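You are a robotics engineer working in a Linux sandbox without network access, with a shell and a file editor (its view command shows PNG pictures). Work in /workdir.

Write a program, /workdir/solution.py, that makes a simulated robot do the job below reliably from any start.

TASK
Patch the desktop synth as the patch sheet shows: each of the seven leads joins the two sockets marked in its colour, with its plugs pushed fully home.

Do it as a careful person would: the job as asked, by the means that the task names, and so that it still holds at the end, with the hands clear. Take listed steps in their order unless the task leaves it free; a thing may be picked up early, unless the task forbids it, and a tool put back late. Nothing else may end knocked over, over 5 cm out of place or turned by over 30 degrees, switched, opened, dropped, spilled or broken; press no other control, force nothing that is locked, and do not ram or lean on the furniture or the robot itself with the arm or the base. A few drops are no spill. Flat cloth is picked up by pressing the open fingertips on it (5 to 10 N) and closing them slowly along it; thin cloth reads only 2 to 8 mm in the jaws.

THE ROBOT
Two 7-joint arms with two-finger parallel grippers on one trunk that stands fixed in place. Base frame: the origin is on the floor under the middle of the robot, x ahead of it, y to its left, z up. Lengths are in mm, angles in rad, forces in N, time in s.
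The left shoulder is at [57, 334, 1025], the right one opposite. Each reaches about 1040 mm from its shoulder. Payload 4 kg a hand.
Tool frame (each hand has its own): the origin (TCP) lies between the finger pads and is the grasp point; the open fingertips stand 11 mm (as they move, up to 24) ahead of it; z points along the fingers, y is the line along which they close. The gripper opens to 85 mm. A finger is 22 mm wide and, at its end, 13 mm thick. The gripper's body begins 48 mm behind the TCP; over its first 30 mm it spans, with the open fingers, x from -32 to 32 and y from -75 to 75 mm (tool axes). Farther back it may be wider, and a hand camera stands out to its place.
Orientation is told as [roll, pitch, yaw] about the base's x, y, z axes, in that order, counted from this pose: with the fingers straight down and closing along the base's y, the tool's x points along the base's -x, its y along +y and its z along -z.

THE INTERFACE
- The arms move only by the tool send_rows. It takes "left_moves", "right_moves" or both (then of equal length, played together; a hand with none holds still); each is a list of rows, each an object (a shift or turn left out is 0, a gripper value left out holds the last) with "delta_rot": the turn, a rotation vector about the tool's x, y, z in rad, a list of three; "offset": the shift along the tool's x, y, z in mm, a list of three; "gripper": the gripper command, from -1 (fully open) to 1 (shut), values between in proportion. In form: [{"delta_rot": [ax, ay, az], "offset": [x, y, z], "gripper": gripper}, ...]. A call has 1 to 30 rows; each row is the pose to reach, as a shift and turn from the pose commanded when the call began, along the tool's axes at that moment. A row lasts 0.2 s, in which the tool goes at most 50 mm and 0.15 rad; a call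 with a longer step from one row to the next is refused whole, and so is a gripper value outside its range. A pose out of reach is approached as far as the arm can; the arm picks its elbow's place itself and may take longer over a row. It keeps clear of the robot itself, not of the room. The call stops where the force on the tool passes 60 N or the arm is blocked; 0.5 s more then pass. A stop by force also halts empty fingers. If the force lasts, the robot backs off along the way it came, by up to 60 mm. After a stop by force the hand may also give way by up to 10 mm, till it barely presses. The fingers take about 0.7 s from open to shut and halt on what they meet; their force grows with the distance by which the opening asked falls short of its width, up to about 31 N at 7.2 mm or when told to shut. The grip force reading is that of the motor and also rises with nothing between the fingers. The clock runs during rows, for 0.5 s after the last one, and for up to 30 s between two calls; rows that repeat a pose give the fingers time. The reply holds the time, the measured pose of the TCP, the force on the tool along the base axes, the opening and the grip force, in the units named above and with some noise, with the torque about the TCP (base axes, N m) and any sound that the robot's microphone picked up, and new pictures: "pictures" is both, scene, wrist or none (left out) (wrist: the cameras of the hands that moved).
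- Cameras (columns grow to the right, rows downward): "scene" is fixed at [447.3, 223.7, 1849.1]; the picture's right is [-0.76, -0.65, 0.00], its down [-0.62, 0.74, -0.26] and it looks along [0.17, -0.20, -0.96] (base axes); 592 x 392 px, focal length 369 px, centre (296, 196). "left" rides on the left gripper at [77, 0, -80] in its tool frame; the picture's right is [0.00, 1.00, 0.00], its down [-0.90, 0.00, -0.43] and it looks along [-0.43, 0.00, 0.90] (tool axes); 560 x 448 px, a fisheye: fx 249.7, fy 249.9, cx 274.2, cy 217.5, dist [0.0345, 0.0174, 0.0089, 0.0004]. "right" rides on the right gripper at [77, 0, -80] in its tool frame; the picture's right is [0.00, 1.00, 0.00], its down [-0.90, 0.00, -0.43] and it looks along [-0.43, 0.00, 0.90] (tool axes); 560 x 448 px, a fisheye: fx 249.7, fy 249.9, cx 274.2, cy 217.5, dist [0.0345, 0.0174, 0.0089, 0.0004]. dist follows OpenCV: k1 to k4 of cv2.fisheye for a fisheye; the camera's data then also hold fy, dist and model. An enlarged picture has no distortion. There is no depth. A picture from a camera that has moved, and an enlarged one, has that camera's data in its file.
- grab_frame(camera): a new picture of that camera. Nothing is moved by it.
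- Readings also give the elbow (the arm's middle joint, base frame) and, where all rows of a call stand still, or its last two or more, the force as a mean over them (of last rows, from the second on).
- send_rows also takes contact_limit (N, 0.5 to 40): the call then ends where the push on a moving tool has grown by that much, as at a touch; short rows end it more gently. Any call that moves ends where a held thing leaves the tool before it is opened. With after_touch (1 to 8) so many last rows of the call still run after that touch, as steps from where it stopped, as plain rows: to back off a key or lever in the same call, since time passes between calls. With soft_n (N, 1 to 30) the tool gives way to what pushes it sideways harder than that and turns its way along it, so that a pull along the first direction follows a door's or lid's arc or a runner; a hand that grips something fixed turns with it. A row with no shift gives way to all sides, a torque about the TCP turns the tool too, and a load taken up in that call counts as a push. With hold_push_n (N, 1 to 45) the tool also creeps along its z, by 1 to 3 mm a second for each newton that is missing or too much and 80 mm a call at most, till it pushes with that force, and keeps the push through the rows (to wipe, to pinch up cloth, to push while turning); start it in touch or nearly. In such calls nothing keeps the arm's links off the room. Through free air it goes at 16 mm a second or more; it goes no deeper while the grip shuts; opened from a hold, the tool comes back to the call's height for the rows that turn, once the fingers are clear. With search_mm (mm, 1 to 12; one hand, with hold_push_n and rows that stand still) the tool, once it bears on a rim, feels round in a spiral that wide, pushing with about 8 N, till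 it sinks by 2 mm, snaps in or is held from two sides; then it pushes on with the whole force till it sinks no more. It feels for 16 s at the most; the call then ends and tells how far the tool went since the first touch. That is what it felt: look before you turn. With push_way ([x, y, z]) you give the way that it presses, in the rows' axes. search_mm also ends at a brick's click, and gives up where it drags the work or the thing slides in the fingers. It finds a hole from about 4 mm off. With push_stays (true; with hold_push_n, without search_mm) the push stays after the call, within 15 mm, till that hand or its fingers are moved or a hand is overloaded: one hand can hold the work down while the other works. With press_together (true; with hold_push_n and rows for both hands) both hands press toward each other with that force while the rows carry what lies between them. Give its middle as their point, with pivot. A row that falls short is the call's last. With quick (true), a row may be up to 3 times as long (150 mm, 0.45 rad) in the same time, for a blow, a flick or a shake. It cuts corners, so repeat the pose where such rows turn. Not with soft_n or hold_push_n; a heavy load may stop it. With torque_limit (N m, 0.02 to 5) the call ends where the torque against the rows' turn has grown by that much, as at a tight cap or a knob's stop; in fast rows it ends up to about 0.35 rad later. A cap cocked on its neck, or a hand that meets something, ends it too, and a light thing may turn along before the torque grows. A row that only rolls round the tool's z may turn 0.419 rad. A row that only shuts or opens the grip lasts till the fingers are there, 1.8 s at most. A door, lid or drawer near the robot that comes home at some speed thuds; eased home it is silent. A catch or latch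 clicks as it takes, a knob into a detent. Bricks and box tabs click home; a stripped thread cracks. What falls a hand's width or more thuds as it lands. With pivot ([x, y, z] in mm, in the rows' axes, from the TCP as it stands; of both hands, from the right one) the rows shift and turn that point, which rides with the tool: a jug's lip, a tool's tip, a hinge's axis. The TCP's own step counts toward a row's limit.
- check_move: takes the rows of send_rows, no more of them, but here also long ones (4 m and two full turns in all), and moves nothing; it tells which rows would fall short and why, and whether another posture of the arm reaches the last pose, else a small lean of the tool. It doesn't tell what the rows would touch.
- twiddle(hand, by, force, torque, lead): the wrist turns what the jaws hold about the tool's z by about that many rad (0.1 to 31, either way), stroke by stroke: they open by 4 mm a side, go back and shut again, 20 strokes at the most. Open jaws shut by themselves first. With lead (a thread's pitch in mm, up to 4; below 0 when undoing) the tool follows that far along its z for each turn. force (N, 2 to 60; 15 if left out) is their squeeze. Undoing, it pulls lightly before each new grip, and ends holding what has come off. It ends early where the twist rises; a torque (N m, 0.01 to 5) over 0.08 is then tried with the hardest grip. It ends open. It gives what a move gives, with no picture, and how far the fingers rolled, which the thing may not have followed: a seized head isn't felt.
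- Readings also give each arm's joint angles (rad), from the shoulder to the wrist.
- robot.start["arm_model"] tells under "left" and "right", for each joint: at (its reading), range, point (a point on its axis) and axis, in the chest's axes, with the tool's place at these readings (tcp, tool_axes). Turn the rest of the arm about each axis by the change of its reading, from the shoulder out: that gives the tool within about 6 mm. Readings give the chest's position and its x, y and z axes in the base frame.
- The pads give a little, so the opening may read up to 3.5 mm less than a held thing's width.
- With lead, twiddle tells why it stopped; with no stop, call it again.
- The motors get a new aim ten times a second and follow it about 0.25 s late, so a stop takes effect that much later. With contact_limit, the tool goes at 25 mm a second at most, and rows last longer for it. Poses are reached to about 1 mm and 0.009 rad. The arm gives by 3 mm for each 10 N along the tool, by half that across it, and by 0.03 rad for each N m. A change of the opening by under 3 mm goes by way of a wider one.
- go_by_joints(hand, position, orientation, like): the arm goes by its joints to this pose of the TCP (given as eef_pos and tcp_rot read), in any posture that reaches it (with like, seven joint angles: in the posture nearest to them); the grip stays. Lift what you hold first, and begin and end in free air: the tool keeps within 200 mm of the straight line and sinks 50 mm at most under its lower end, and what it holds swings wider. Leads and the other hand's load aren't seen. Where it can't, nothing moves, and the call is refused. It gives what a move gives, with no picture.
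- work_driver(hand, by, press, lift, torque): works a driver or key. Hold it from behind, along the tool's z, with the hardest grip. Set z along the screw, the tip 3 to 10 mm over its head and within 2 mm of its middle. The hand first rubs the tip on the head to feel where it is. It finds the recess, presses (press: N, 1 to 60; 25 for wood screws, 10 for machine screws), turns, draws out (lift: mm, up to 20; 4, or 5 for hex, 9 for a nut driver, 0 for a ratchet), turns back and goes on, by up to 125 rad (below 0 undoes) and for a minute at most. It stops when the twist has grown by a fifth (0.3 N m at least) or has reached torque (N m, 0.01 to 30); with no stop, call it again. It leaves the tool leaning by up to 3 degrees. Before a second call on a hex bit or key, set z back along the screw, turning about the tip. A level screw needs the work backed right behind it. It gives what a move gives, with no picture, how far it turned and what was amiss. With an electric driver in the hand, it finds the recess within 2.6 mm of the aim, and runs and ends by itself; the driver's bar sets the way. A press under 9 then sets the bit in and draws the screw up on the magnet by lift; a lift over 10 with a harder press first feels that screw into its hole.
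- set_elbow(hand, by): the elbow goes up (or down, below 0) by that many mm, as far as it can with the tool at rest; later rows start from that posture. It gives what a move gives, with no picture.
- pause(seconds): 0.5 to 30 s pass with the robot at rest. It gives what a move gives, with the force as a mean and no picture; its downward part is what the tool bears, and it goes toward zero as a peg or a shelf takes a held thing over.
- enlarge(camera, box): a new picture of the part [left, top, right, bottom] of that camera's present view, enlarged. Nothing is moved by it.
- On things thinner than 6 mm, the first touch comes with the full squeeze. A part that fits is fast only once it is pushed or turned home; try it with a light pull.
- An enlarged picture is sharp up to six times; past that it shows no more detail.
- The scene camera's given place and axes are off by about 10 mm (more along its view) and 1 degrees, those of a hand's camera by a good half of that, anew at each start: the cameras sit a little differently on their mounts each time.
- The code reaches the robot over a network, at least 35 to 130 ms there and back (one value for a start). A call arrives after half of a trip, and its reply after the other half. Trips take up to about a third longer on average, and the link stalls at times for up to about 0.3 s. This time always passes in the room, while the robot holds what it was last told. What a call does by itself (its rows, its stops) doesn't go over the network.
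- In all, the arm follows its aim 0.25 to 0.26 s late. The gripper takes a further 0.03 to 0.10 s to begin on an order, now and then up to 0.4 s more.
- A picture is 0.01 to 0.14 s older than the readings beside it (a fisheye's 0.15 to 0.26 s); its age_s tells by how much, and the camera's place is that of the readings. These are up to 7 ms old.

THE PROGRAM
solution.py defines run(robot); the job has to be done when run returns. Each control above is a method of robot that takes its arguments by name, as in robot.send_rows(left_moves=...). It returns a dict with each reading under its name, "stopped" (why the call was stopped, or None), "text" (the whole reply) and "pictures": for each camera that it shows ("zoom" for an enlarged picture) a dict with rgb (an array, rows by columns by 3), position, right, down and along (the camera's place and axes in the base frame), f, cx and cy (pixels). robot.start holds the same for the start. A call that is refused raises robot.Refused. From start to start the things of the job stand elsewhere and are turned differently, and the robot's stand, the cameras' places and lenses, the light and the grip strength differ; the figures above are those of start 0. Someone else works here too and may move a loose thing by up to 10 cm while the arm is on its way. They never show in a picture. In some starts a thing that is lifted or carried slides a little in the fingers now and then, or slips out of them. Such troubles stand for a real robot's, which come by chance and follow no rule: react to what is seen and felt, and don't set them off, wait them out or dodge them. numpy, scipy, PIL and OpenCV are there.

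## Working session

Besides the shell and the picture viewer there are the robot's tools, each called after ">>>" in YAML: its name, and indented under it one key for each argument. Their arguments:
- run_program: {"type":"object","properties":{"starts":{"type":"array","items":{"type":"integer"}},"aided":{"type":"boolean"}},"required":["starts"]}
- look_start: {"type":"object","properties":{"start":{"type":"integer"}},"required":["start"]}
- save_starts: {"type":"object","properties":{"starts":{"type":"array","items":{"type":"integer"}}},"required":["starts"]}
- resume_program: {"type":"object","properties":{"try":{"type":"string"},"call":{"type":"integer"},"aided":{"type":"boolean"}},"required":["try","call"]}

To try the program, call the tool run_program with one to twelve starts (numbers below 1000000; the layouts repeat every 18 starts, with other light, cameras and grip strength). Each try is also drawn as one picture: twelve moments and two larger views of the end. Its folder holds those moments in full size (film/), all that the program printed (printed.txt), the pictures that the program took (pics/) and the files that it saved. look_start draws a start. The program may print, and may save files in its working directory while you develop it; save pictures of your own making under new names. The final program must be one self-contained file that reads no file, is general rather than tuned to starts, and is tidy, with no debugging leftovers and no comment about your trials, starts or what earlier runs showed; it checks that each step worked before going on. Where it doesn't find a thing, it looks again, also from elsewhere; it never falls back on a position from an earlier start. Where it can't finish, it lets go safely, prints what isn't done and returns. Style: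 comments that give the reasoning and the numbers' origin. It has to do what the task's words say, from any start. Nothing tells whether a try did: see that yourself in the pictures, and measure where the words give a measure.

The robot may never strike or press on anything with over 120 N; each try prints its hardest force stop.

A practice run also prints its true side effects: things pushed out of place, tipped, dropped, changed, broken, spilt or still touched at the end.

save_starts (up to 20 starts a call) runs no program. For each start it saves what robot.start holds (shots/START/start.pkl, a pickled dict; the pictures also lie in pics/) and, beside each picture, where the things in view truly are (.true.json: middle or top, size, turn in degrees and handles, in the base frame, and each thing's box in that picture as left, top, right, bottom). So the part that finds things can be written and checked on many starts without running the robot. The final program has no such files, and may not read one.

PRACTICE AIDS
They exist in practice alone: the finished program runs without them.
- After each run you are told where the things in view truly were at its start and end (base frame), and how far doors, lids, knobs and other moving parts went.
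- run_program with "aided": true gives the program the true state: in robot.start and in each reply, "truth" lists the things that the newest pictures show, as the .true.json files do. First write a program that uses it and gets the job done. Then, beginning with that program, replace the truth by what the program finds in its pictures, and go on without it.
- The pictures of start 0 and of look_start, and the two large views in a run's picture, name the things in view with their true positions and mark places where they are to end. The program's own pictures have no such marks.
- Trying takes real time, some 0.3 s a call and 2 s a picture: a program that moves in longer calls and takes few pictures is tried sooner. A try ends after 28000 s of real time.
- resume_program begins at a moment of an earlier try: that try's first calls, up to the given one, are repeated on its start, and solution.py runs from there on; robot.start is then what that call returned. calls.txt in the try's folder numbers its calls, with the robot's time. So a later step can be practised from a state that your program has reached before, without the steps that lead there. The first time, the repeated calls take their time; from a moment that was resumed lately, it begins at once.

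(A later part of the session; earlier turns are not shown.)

View /workdir/v/e1.png

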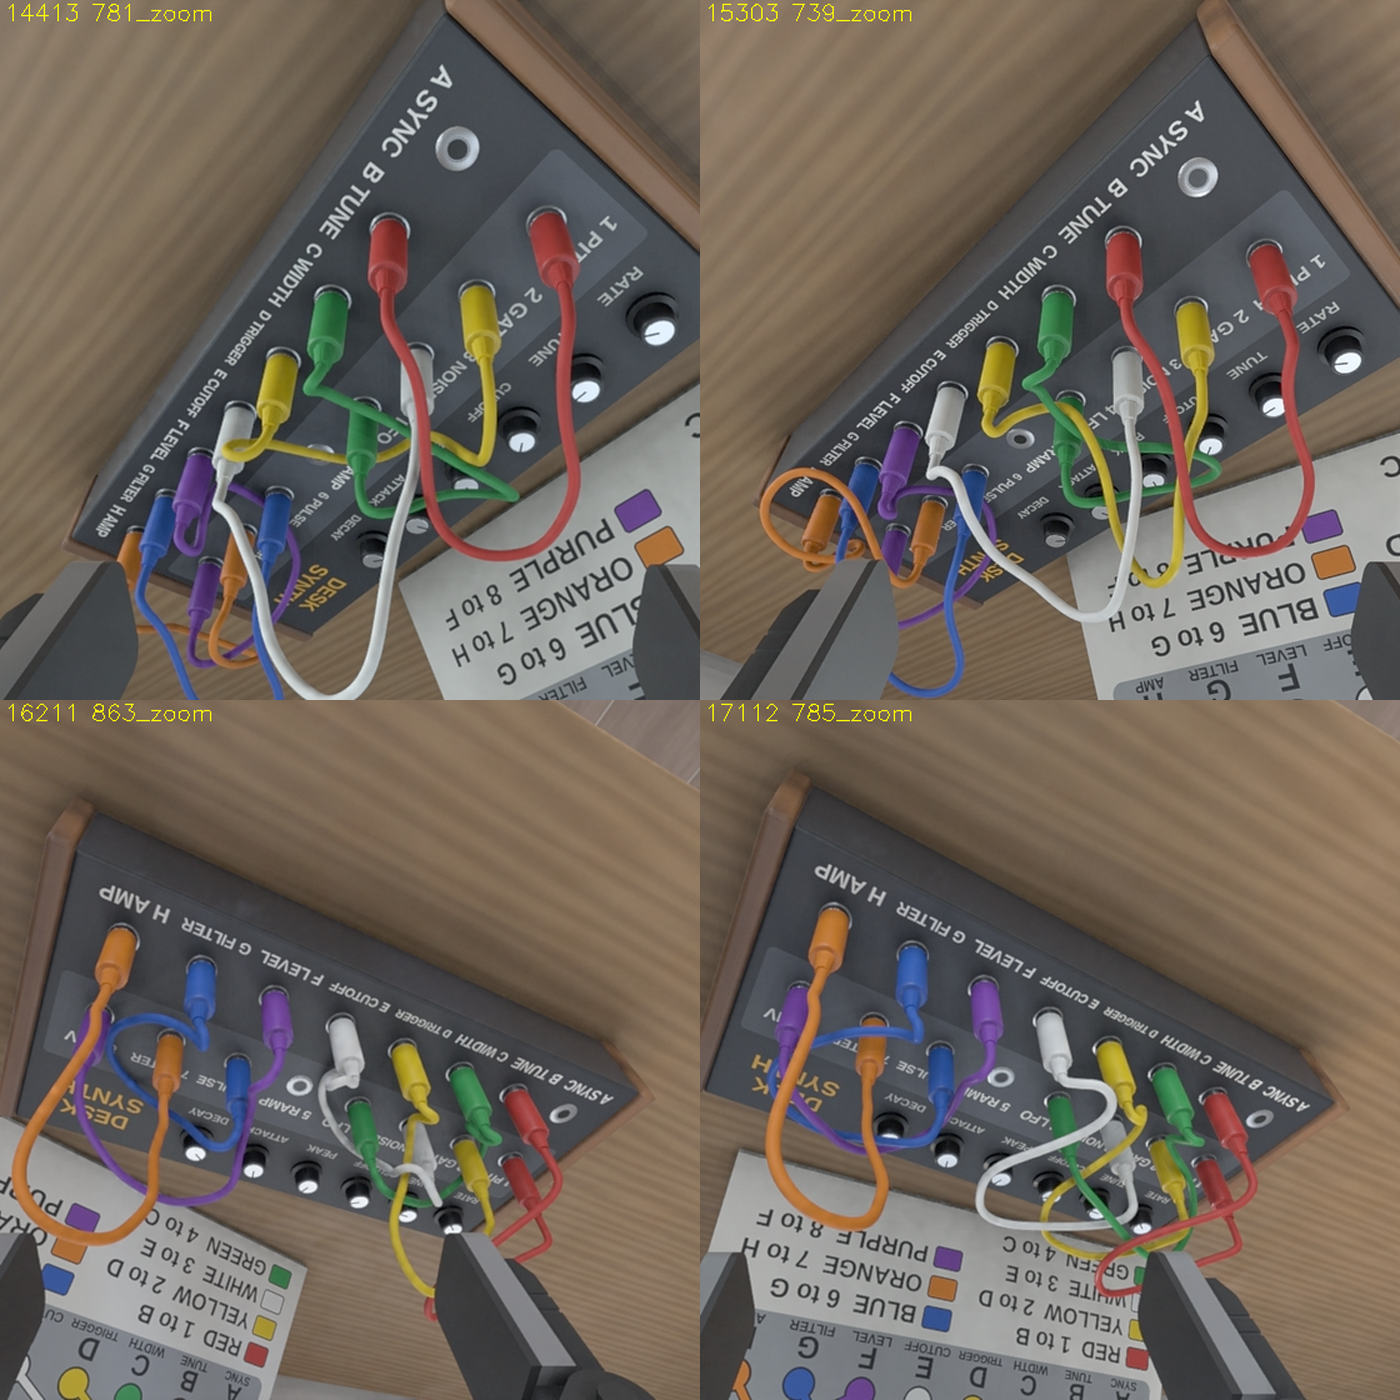

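View /workdir/v/e2.png

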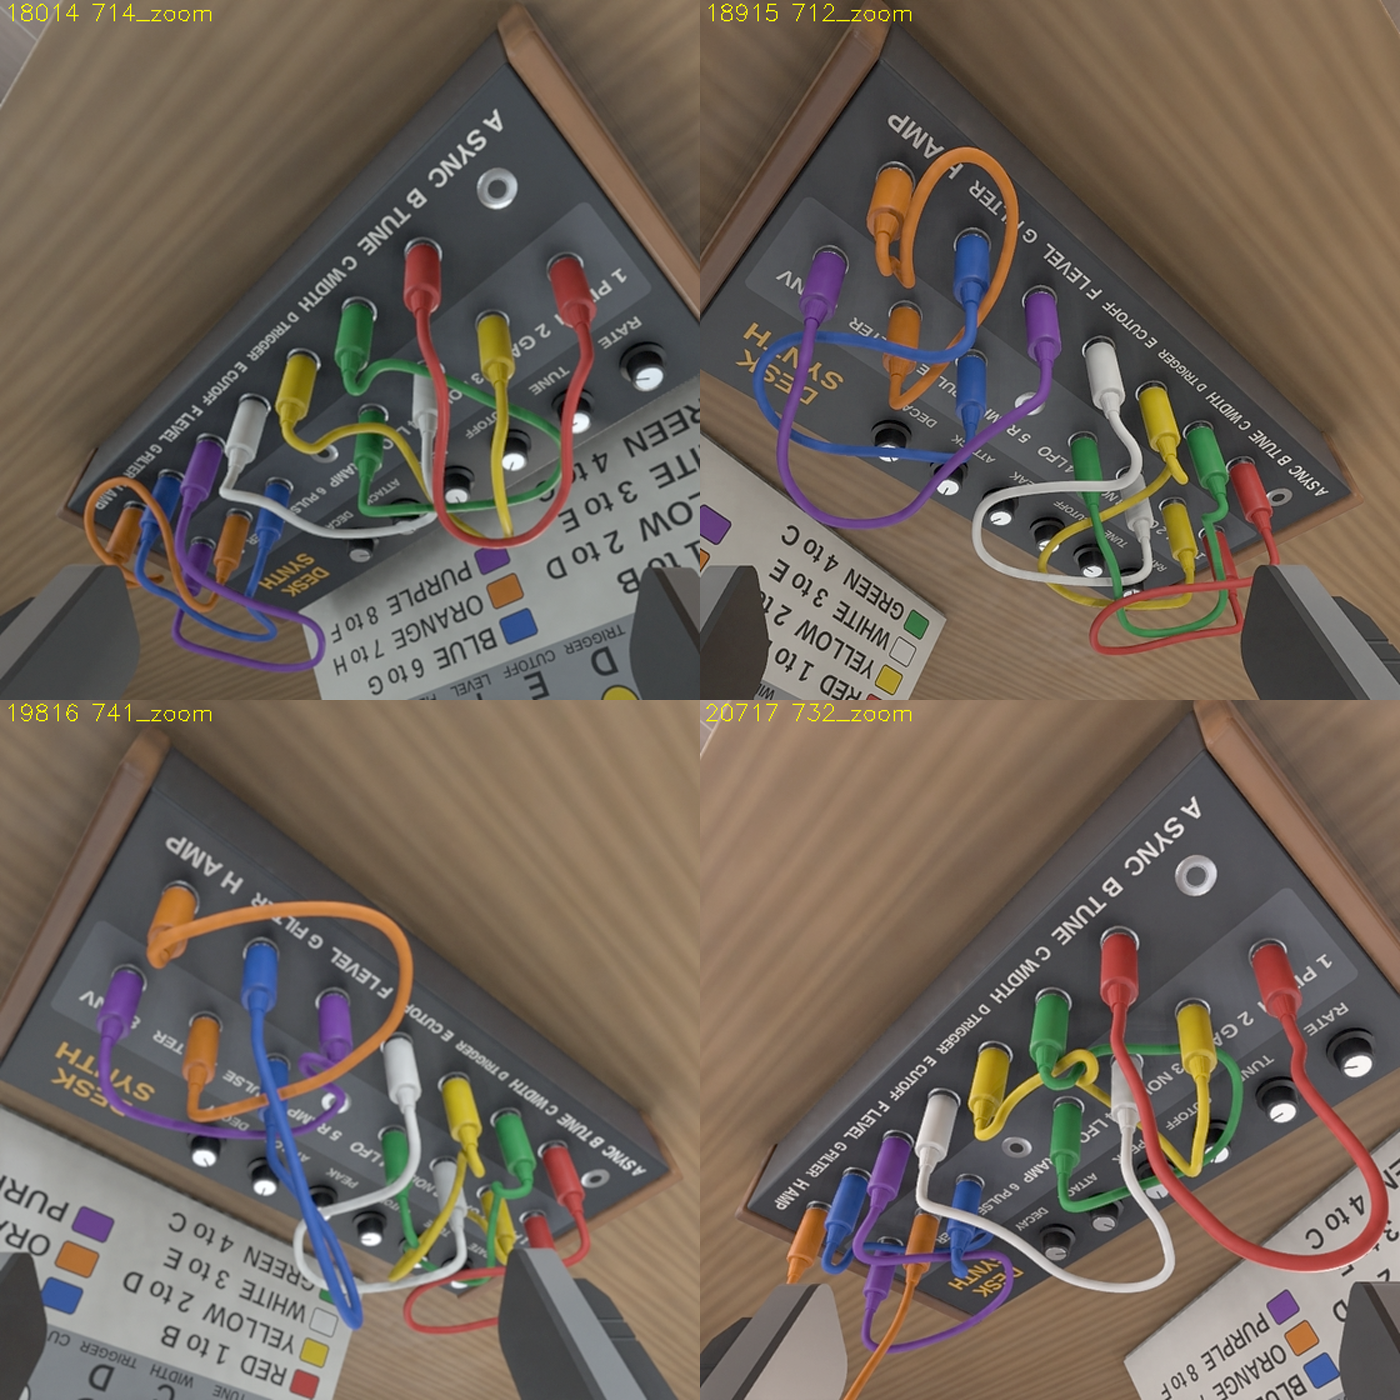

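View /workdir/v/e3.png

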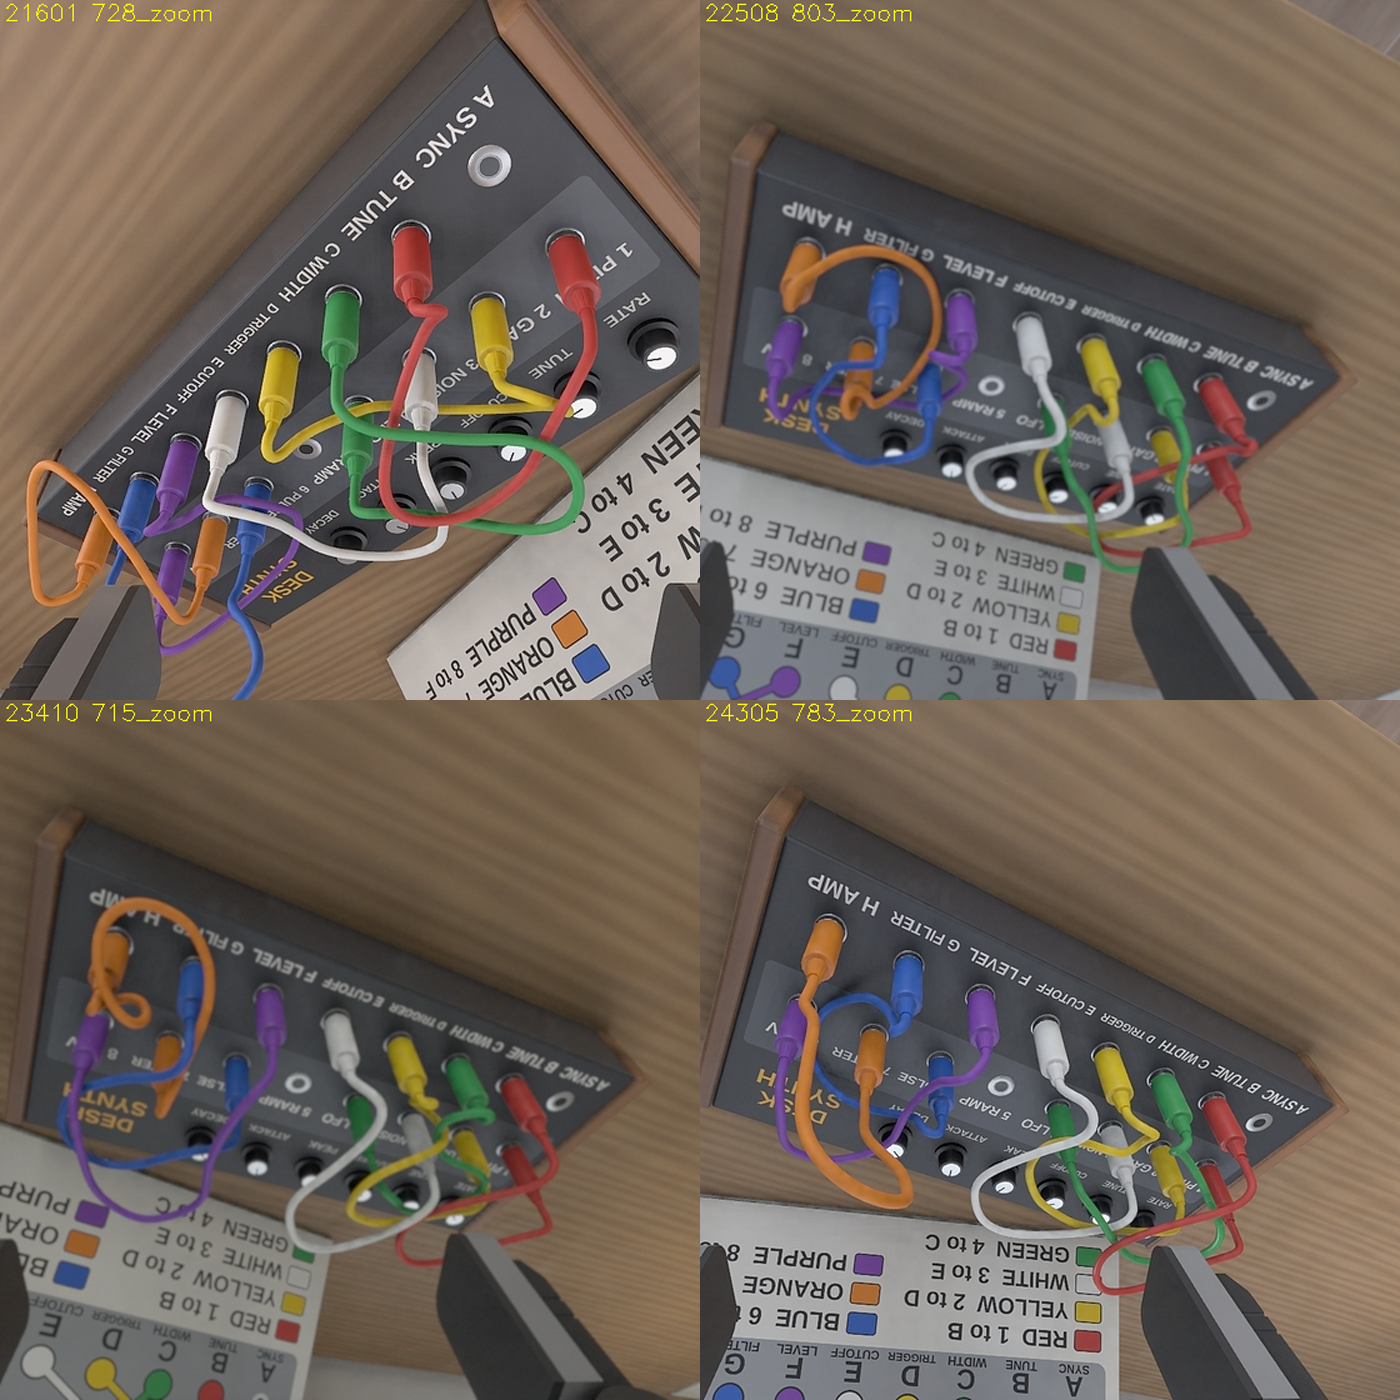

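```bash
cd /workdir; sed -n 100,112p runs/029_start16211/calls.txt | cut -c1-200; cat runs/029_*/calls.txt | sed -E 's/^[0-9]+ [0-9.]+ s //' | sed -E 's/[-0-9.]+/N/g' | sort | uniq -c | sort -rn | head -20; grep -n "#" solution.py | grep -v '^[0-9]*:# ---' | cut -c1-170 | head -150
```

```text
100 211.0 s enlarge
101 213.1 s send_rows
102 214.3 s send_rows
103 214.4 s enlarge
104 217.3 s pause
105 217.4 s enlarge
106 220.4 s pause
107 220.5 s enlarge
108 223.8 s pause
109 223.9 s enlarge
110 226.4 s send_rows
111 228.6 s send_rows
112 232.8 s send_rows
   5081 send_rows
   1445 enlarge
    928 pause
    906 go_by_joints
     48 grab_frame
26:TOOL_ZERO = np.diag([-1.0, 1.0, -1.0])     # tool axes at roll = pitch = yaw = 0
28:# Sizes of the things, in mm, measured in close-up pictures.
29:PITCH, ROW_GAP = 40.0, 46.0                # grid of the sockets
30:PANEL_HEIGHT = 55.0                        # socket rings above the desk
31:SYNTH_BOX = (-55.0, 112.0, 182.0, 0.0)     # front, back, half width and top, from the grid's middle
32:SHEET_BOX = (118.0, 400.0, 260.0, 280.0)   # the space behind the synth in which the sheet stands
33:DESK_GUESS = 740.0                         # desk height; only a seed, the panel is measured
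84:# Balls (x, y, z, radius; tool frame) that cover the hand behind the fingertips:
85:# knuckles, gripper body, cameras and wrist.
90:ARM_RADII = np.array([62.0, 50, 48, 48, 50, 66, 52, 52, 52])     # wrist ... elbow ... upper arm
115:        for axis, reading in zip(axes, model["at"]):     # undo the readings: the arm stands upright
162:        q = np.concatenate([q, flipped])                 # the wrist can be bent either way
200:        self.front = 480.0                 # x of the desk's near edge, less 35 mm to spare
201:        self.walls = [-440.0, 900.0]       # y of the desk's right and left end
202:        self.synth = None                  # x, y, z, yaw of the socket grid
224:# A hand camera's nominal place and axes (columns: right, down, along) in the tool frame.
233:        self.error = np.zeros(6)           # shift (mm) and turn (1/100 rad) in the camera's axes
234:        self.cast = np.zeros(2)            # what a grey thing reads in `chroma`
310:    # With one end hidden, a grid that is a column off has as many rings; but it reaches onto the wood.
313:    for colour in set(seated.values()):    # a plug's colour begins just over the ring and reaches up from it
363:    # Priors: a mount is off by some 6 mm and 0.01 rad; a ring is measured to 0.3 mm, but the
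364:    # rings of one picture share the error of the arm's pose, so they count for less.
384:# Each colour as a line from pale (with a highlight on it) to deep, in log(R/G), log(G/B).
385:# The desk's wood is the reference that takes a camera's colour cast out.
421:        # White is a grey that is brighter than the wood around it.
432:# A plug along its axis, from the shoulder that meets the socket: the pin's tip, and where the
433:# metal collar, the barrel and the conical strain relief end.
492:    scale = view.f[0] / np.linalg.norm(origin - view.at)           # pixels to the mm
498:    keep = (reach > 0) & (thick > 3.4) & (thick < 13)             # wider than a cable, no broad thing
516:            i, j = divmod((scores - 0.001 * off_plane).argmax(), len(options))     # ties go to the plane
545:    # The barrel's end is told by its outline beside the relief: the far rim if seen from behind.
597:        direction = step / np.sum(step ** 2, 1, keepdims=True)             # pixels to mm across the edge
601:        wide = max(1.5, 5 * reach - 2)     # an edge that is far off is another thing's and counts little
617:# Middles of the 16 discs on the sheet's grey diagram, as shares of its width and height.
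651:    # An unused socket has a black middle; the white lead's discs are brighter than the field beside them.
678:UNFIT = 100.0                              # the cost of a posture that touches something
679:SETTLE_TIME = 0.5                          # s: the arm follows 0.25 s late, and a picture may be as old
680:# Ways round a cable, as (share of the straight way, shift from there); the first is no detour.
693:        self.mishaps = (Trouble, robot.Refused, ValueError)    # the last: a fit to a picture that shows nothing
701:        self.heard = {"snap": 0, "pop": 0}     # a plug snaps as it comes home and pops as it is drawn
726:    # ---- pictures
742:        self.poses[h] = view.tool_pose()   # later and finer than the reading after the move
745:    # ---- postures
772:        # With the camera toward the robot the wrist is rolled half a turn, one way or the other. Each
773:        # hand keeps to the way that lets it turn inward, so that it never unwinds with a lead in it.
853:    # ---- straight moves
940:ROUGH_SCALES = np.arange(0.92, 1.09, 0.02)     # an uncalibrated camera misjudges the height
948:        self.sightings = []                # pictures of the bare sockets, for the calibration
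949:        self.misfit = 0.0                  # mm by which they disagree after it
950:        self.patch = {}                    # colour: its two sockets
951:        self.lying = {}                    # colour: its plugs as last seen on the desk
952:        self.seated = {}                   # socket: colour of the plug that is home in it
1012:        # The uncalibrated camera is off by less than half a pitch; search only that near.
1051:        def misses(change):                # the search is good to 2 mm and 0.01 rad, a ring to 0.5 mm
1122:        for _ in range(3):                 # the views disagree if the synth was moved between them
1131:        self.scan("right", 640, max(y - 130, -240), COLOURS)      # from here the wall is seen too
1139:# The closed pads reach from 14 mm behind the TCP to 23.5 mm ahead of it and are 22 mm wide.
1141:PAD_AT = np.array([0.0, 0.0, 15.0])        # where an upright plug's axis crosses the pads
1142:PAD_ON = -28.0                             # that place on the plug: the fingertips end 15 mm above the socket
1143:PICK_HEIGHT = 25.0                         # TCP over the desk: the fingertips stay 1.5 mm clear of it
1144:BARREL_WIDTHS = (12.0, 15.3)               # readings with nothing but a barrel in the jaws
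1145:EMPTY = 1.0                                # jaws that read less hold nothing: a cable reads 2.6 mm or more
1146:SHUT_TIME = 0.8                            # s that jaws take to shut once their plug has slipped out
1147:HANG_HEIGHT = 170.0                        # shoulder of a dangling plug over the desk: the fingers that
1148:#                                            take it stay above the loops of the leads that are plugged in
1149:HANG_HEADING = {"left": -75.0, "right": 75.0}     # a hand that dangles a lead points its tail across the desk
1150:CARRY_HEIGHT = 110.0                       # shoulder over the sockets: the pin passes over the other plugs
1151:LANE = -103.0                              # the free strip in front of the synth, from the grid's middle
1152:# Looks for a dangling plug, as (mm above its usual place, the TCP's place from there: back, aside and up,
1153:# mm searched around it). A cable that is twisted into a loop hangs shorter.
1165:        self.held = {}                     # hand: its plug in the tool frame; the score is the trust in that hold
1166:        self.tried = []                    # places where a grasp on the desk has been tried
1168:    # ---- what the hands hold
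1179:        self.held[h] = Plug(local.at * [1, 0, 1], local.way * [1, 0, 1], 1.0)     # the pads centre it
1223:    # ---- picking a lead up
1235:        spots, under = {}, {}              # under a finger a cable counts 2, a barrel 8, the pale floor nothing
1244:            swept = (abs(t) > 9) & (t < left + 14.5) & (t > -right - 14.5)     # left, right: from the axis to each pad
1262:                twist = 1 + plug.way @ level(np.radians(HANG_HEADING[h]))      # the turn that is still to come
1288:                aim = np.maximum(middle, [-np.inf, self.room.walls[0] + 130, -np.inf])     # room for the wrist
1332:    # ---- from hand to hand
1338:    # The cable leaves the held plug's tail and droops. How far out and how far down
1339:    # the free plug then hangs was measured in pictures.
1404:            if guess.score and not tilt:   # where the colour is drowned by the background, the edges still show
1446:            if seen:                       # its distance is too rough a measure to tell whether it swings
1460:        slant = np.arcsin(plug.way @ np.cross(UP, ahead))      # the pads set it straight from up to 0.15 rad
1485:        # This picture and the one from the side give the distance five times better than the plug's
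1486:        # size in it does, unless the line of sight grazes the plane.
1498:            # From between the fingers the plug looks about 2 mm farther off than it is.
1502:            if abs(moved[2]) > max(4.5, abs(moved @ ahead)):   # it has slid in the other hand
1532:        if not self.well_held(h):          # it is kept: each further hand-over turns the lead by a quarter
1539:        for limit in (6, 10, 14):          # a weak grip slides from 20 N on
1604:ENTRY_DEPTH = 13.0                         # the pin slides in that far before the contact spring holds it up
1605:IN_HOLE = 7.0                              # deeper than the funnel and the error of the pin's place together
1606:HOME = 2.5                                 # mm over the socket up to which a picture counts a plug as home
1607:CABLE_WIDTH = 5.0                          # jaws that read less hold a cable at most
1608:PLAY = 24.0                                # an opening that frees a barrel but fits between its neighbours
1609:# Places (ahead, aside) at which the pin is tried. The funnel takes a pin that is 2 mm off. What is least
1610:# sure is the pin's distance from the camera; a cable that the plug has met has turned it toward the camera.
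1613:# Pushes as (mm by which the grasp is raised, N that end them). The contact spring gives at 13 N;
1614:# more is needed where the hand has to bend cables aside. A weak grip slides from 20 N on.
1616:# An arm that is stretched farther from its shoulder (mm, level) lifts less than the spring holds:
1617:# with steep fingers, and with flat ones, which bring the wrist nearer.
1619:YIELD = np.array([0.5, 0.5, 0.85])         # mm that the arm gives for each newton, sideways and upward
1620:# Balls (x, y, z, radius; tool frame) on the closed hand that come nearest to the panel:
1621:# knuckles, finger joints, outer links and camera.
1624:TAIL_HEIGHT = 8 - RELIEF                   # a plugged plug, with its cable bent over its tail
1632:        self.proud = set()                 # sockets whose plug is in, but not known to be home
1633:        self.snapped = set()               # sockets whose plug has been heard to snap in
1634:        self.asides = {h: [0.0] for h in HANDS}    # how far beside its aim each hand has found the holes
1636:    # ---- planning
1661:                12 * R[:, 2], [8, -SIDE[h] * 5, CARRY_HEIGHT], -100 * R[:, 2]))      # in, above and drawn back
1674:        self.held[h].score = 0.0           # not with the plug held at this angle
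1691:    # ---- looking
1699:        frame = np.array([old.way, np.cross(R[:, 1], old.way), R[:, 1]])       # along it, nearer, aside
1713:        rare = abs(slides[:, 0]) + np.maximum(slides[:, 1], 0)     # closing pads nudge a plug away, if at all
1716:            # Only its size tells its distance, and that overstates a slide: touches bear out 0.6 of it.
1748:    # ---- one plug
1827:            if np.linalg.norm((self.poses[h][0] - start)[:2]) > 10:    # a pin that is in keeps the hand nearer
1829:        for _ in range(3 * (self.heard["snap"] > snaps)):      # the snap comes up to 2 mm before the end
1866:            if felt > TIP - ENTRY_DEPTH + 2 and k not in self.seated:      # the pin is not in after all
1868:            self.unload(h, 6)              # no more: a cable under the hand would lift it, and the plug with it
1885:        popped, self.heard["pop"] = self.heard["pop"] > pops, pops     # only pops that were not meant are counted
1902:            self.held[h].score = 0.0       # the touches that missed may have turned it
1908:        if k not in self.seated:           # a hold gets a second chance if the pin has only missed
1951:    # ---- one lead
1984:            except Trouble as trouble:     # too little of the lead is free to make way with it
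2034:    # ---- the whole patch
2052:                usual = np.clip(np.median(heights + [0]), -2, 4)       # a picture may have them all 3 mm too high
```

```bash
cd /workdir; python - <<'EOF'
import ast
t=ast.parse(open('solution.py').read())
print(ast.get_docstring(t))
for n in ast.walk(t):
    if isinstance(n,(ast.FunctionDef,ast.ClassDef)) and ast.get_docstring(n): print(n.lineno,n.name+':',' '.join(ast.get_docstring(n).split()))
EOF
```

```text
Patch the desktop synth as its patch sheet shows.

1. Survey: find the sockets, calibrate both hand cameras on them, read the sheet, note the leads.
2. For each lead: one hand lifts it, the other takes the plug that dangles, and the first takes its
   own plug anew, so that both plugs are held upright. Each pin is set in by light touches and
   pushed till the plug is heard to snap home.
3. Look at all plugs, and put right those that stand proud or have come out.

Every step checks what it saw and felt, and raises Trouble if that is amiss. The next step is then
chosen from the lead's present state. Lengths are in mm and forces in N; leans and headings of a hand
are in degrees, other angles in rad. Poses are (place, axes) in the base frame.
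36 Trouble: A step did not work; the message says what was seen or felt.
55 level: Horizontal unit vector with this heading.
60 tool_axes: Fingers leaning from straight down toward `heading` (degrees), camera on the near side.
66 swing: Smallest rotation that takes direction a to direction b.
76 socket_grid: The 16 sockets for a synth pose (x, y, z, yaw): 1 to 8 (back row), then A to H.
94 about: Rotation matrices about a coordinate axis.
108 Arm: The arm as a ball-hinge-ball chain. That is within 20 mm of the real one, which is enough to choose a posture and to keep the links off the room.
194 Room: What the arms have to keep clear of. The first values err on the safe side; the survey measures the desk's height, its right end and the synth.
229 Mount: What has been learnt about one camera: how it really sits, and its colour cast.
237 View: One picture with its camera; pixel middles are at whole numbers.
293 camera_pose: TCP from which the camera has `target` that far away, `above` rad over its axis.
301 find_sockets: Best match of the 2 x 8 grid of bright rings, with the plugs that are `seated` in it: (score from 0 to 1, the synth's pose, the 16 places). Another place than the `known` one has to match clearly better.
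330 ring_pixel: Middle of the socket ring near `guess`, from its outer edge; None if it is hidden.
361 adjust: Fit the synth's pose and the cameras' mounting errors to all sightings of rings.
404 tint_gaps: Distance from each entry of TINTS, stacked along a new first axis.
414 colour_map: For each pixel, from 0 to 1: how surely it has this colour.
457 across: Unit vectors square to a plug: sideways in the picture, and toward the camera.
463 plug_pattern: Sample points (along, sideways, toward the camera) with weights: the barrel and the start of the cable have the colour; what lies beside them and ahead of the barrel has not.
480 pattern_scores: How well plugs with these barrel middles and directions match, up to 1.
488 find_plugs: Plugs of one colour, best first. Their barrels are looked for in the plane through `origin` (or `depths` off it), pointing one of the `ways`; `allowed` tells which places may hold one.
531 plug_edges: A plug's edges as seen from `eye`: rows of points, and the direction across each edge.
556 behind_fingers: Which points the closed fingers of a hand at `pose` hide or shade, seen from `eye`.
571 fit_plug: Refine a plug's pose on its edges. `prior(at, way)` gives further misses, each divided by its spread; `hidden(points)` tells what cannot be seen. The score is the share of the edges that fit.
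606 white_way_round: A bright pin has the colour of a white cable, so only the edges tell which way such a plug lies.
621 outline_corners: Corners of a rounded four-sided outline, from lines fitted to its sides; None for other shapes.
640 read_discs: {colour: its two sockets} from the diagram with these corners, or None if that makes no patch.
659 read_sheet: The diagram is the darker field with the coloured discs, framed by white paper.
688 Body: The robot's two arms and cameras, addressed by poses in the base frame.
943 Survey: Finds the synth, the wall, the sheet and the leads, and calibrates the hand cameras on the sockets.
1158 Handler: Plugs lie with their pins toward the robot, and no grasp on the desk holds them so that they can be stood upright over the synth. So one hand lifts a lead, the other takes the plug that dangles, and the first lets go and takes its own plug anew as it dangles.
1627 Patcher: Plugs the leads in, one plug after the other, and puts right what went wrong on the way.
126 forward: Elbow, wrist, TCP and tool axes for rows of joint angles.
143 postures: Joint angles that reach a pose, one row for each swivel of the raised elbow.
165 track: The postures on a straight move to a pose, for rows of starting postures. The robot spends the least joint motion on such a move, so its elbow drifts.
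185 strain: Grows near joint ends, near stretched or lined-up joints, with a twisted upper arm and with the wrist bent backward.
266 rays: Lines of sight of an enlarged (undistorted) picture.
279 sample: Values of `image` (laid out like the picture) at a 2-D array of points.
452 pointed: The plug turned to this direction about the middle of its barrel.
731 look: An enlarged picture from this hand that covers the points.
747 clearance: For rows of joint angles: the least gap to the room and to the other arm.
760 burden: How bad rows of joint angles are: strained, near the room or the other arm, or in them.
768 posture: (cost, joint angles) of the best posture for a pose; the cost is UNFIT or more if none is clear. `other`: the other arm's joints to keep clear of; () leaves that arm out.
781 heading: A heading (degrees) that many degrees inward of the line from the shoulder to p.
786 path_gap: Clearance on the way between two postures, not counting what the ends lack already.
796 by_joints: A wide swing that is refused in one go is made in parts.
812 jump: Go through free air by the joints, by way of a higher pose if the direct way is not clear.
834 swivel_for: Before straight moves to these poses, set the elbow so that it cannot drift into trouble on the way.
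855 glide: Move hands in straight lines to {hand: (p, R)}, easing in and out so that a hanging plug swings little. `speed` is the mean speed in mm/s. Returns the last reply.
881 travel: A longer straight move through free air, which has to arrive.
895 nudge: Rows as shifts from the commanded pose, so that the arm's load is kept.
900 place: A short move with a correction: the first one may end 2 mm off.
909 thread: A slow move among cables. A pull of 15 N would draw a plug or drag the synth, so at a third of that the hands go back the way they came and try a detour; last, more slowly and more firmly.
954 among_cables: The loop of a plugged lead reaches some 110 mm from the tails of its plugs.
958 leave: Draw the fingers back nearly along their own line: whatever cable lies on them slides off.
964 rest: Out of the other hand's way, high over the desk's edge.
976 view_from: Bring the camera to the easiest of several places from which it sees `target`.
994 find_synth: Look along the desk until the grid of sockets is in view.
1008 sight_sockets: Add one picture of the sockets to the calibration.
1023 calibrate: Views that differ in lean, heading and roll separate the mount's error from the synth's place.
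1042 follow_synth: The synth stands loose on the desk. Look from where the hand is, and tell whether it has moved.
1062 check_synth: With empty hands: look at the whole synth, as in the calibration, past wide open fingers.
1073 find_patch: Read the sheet; a finger may hide part of it, so other places are tried too.
1086 find_wall: The desk ends at a wall on the right: where its wood ends.
1107 scan: Look down on a part of the desk and note the plugs that lie there.
1185 check_holds: The opening tells whether a plug has slid on to its thin end or out of the jaws.
1194 pitch: Degrees between the fingers and the held plug; 90 or -90 as picked from the desk.
1198 well_held: At a usable angle, with 10 mm of barrel between the pads and the fingertips behind the collar.
1210 holding: The pose that puts the held plug's shoulder at `at`, upright or with its tail tilted ahead.
1228 landing: (cost, opening, TCP on coming down, TCP of the grasp) that sets the fingers, 22 by 13 mm at their ends, beside a plug with the least of other things under or between them. If another plug lies against it, or after failed `tries`, they come down beyond its end and plough their way in; but never toward the robot, where they could push the lead off the desk.
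1272 see_lying: A fresh look at a lead on the desk; if it is not where it was last seen, the desk is searched.
1296 see_again: The chosen plug in a close-up. Only its direction is searched, so it is found even across another.
1304 pick: Take one plug from the desk, from straight above, and lift it.
1334 lean_pose: A pose with the held plug's tail toward the heading, whichever way round it was picked.
1341 lift_pose: A pose, with the wrist clear of the wall, in which the lead hangs just free of the desk at y.
1346 hang_pose: The pose from which the free plug dangles over the lane, in front of the robot's middle.
1358 swing_to: Straight, if the elbow allows it: that keeps a hanging lead the calmest.
1365 bring_to_lane: Raise the lead till it hangs free before it is carried along the desk.
1377 fit_hanging: One picture hardly tells the lean toward the camera, so the `plane` in which a picture from the side showed the plug is used too.
1387 see_hanging: The dangling plug and the line of sight to it. A kink in its cable may tilt it by 45 degrees.
1419 watch_hanging: Watch from above and from the outer side, with the wood behind the plug, till it hangs still.
1439 see_settled: The dangling plug, once it is where it was expected or has come to rest elsewhere.
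1455 grasp_axes: The cable keeps some of its bend. Where that bows toward the hand, the pin points ahead, and the hand has to lean farther or its body would push the cable away.
1464 grasp_heading: A plug that hangs far askew is taken from a side from which it is seen to lean sideways.
1480 take: Grasp the dangling plug with leaning fingers, the camera below them. They come in along their own line, so that they do not brush the cable.
1535 straighten: A plug that hung high is drawn down to its usual place: that undoes a loop in its cable.
1544 carry: Both hands, each with a plug, side by side over the lane.
1550 release_to_dangle: Of these hands the one with the worst hold lets go. It first brings its plug to where that will hang from the other hand, so that it swings little; but jaws that hold only the cable leave no length for that.
1573 bring_aside: Carry a lead to over the desk beside the synth, or in front of it if one plug is in.
1585 put_down: Lay down the lead that is in the hands; if they cannot carry it aside, where they are.
1638 sockets_of: Each hand serves the socket on its side, unless the other one is left with the last plug.
1645 in_the_way: By how many mm the plugs in the other sockets would hold a hand up at socket k.
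1653 stance: (cost, lean, heading) of the best way for a hand to hold a plug in a socket.
1666 plan_socket: (lean, heading) for a socket. Steep fingers clear the plugs in front best, but with less than 38 degrees the gripper's body touches a dangling plug's cable; far sockets need more lean.
1677 lead_order: The sheet leaves the order free. Leads are taken before other loops droop over them, and as few plugs as may be stand in the hands' way.
1693 measure_in_hand: The plug may have slid between the pads; its pitch is left as it was seen from two sides. Returns the share of its edges that fit. Those of its collar are only 4 mm apart and easily mistaken for each other, so the fit starts from several places.
1722 socket_offset: Where this picture has the nearby rings, against the survey; None if neither they nor the plugs around them are where they should be.
1736 see_standing: How far a plug's shoulder stands over this socket, and the share of its edges that fit; (None, 0) if no plug is seen upright there.
1753 sink: Straight down in short rows, till the force stops it.
1758 way_given: The level shift that takes the side force off the hand.
1762 touch: Let the pin down lightly; returns how deep it got. The funnel draws it over the hole but may stop it there, so the hand gives way to that pull and goes on firmly for as long as it gains. That turns a plug which stands on the panel between the pads, so it is spared once the panel's depth is known.
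1777 touch_places: A pin that has come down in the funnel stood deeper than on the panel: the places around it go first.
1789 enter: Find the hole by light touches. What is left of a camera's error sideways is the same at every socket, so the holes that were found before set the aim right.
1810 push_step: A side load of a few newtons jams the pin, and the arm drifts as it is loaded, so each step gives way to the side force. Cables that lean on the hand falsify that force; so a plug that takes more than its spring accounts for is wiggled too. Returns how far the hand got.
1819 push: Push till the plug snaps in, and on till it stands; returns how far over the socket it was felt to end.
1837 note_socket: What stands in a socket now.
1858 press_home: Push the plug home and let go. If it is held askew, or the fingers come to rest on its neighbours, they take it anew, higher up, as it stands in the socket. A plug snaps only once.
1878 lift_out: Straight up: the spring lets go at 10 N, and the synth's weight holds it down. Another lead's cable may have got between the pads too; it stops the pull as it slips out, or it is all that stays in them.
1918 stance_anew: (hand, lean, heading) to take a plug that stands in a socket; another one at each attempt.
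1928 reach_standing: Grasp a plug that stands in a socket.
1942 press_again: If that does not bring the plug home, something is under it: it is drawn, to be set in anew.
1953 beside: Where a hand waits with its plug while the other one works at `socket`: the hands need 115 mm between them, and the cable reaches that far.
1958 plug_in: Plug the next plug in; with two to go, the hand that has to reach across goes first.
1975 unplug: The lead's other plug was lost or is badly held; this one is drawn to get at it again.
1992 next_step: Take whatever step the lead's present state calls for.
2019 patch_lead: Go on till both plugs are home, or leave the lead for a later round.
2036 inspect: Look at the plugs from up to four sides, and note those that stand proud or are gone. Unless a plug has been heard to pop, it takes one plain picture or two doubtful ones to outweigh its snap.
```

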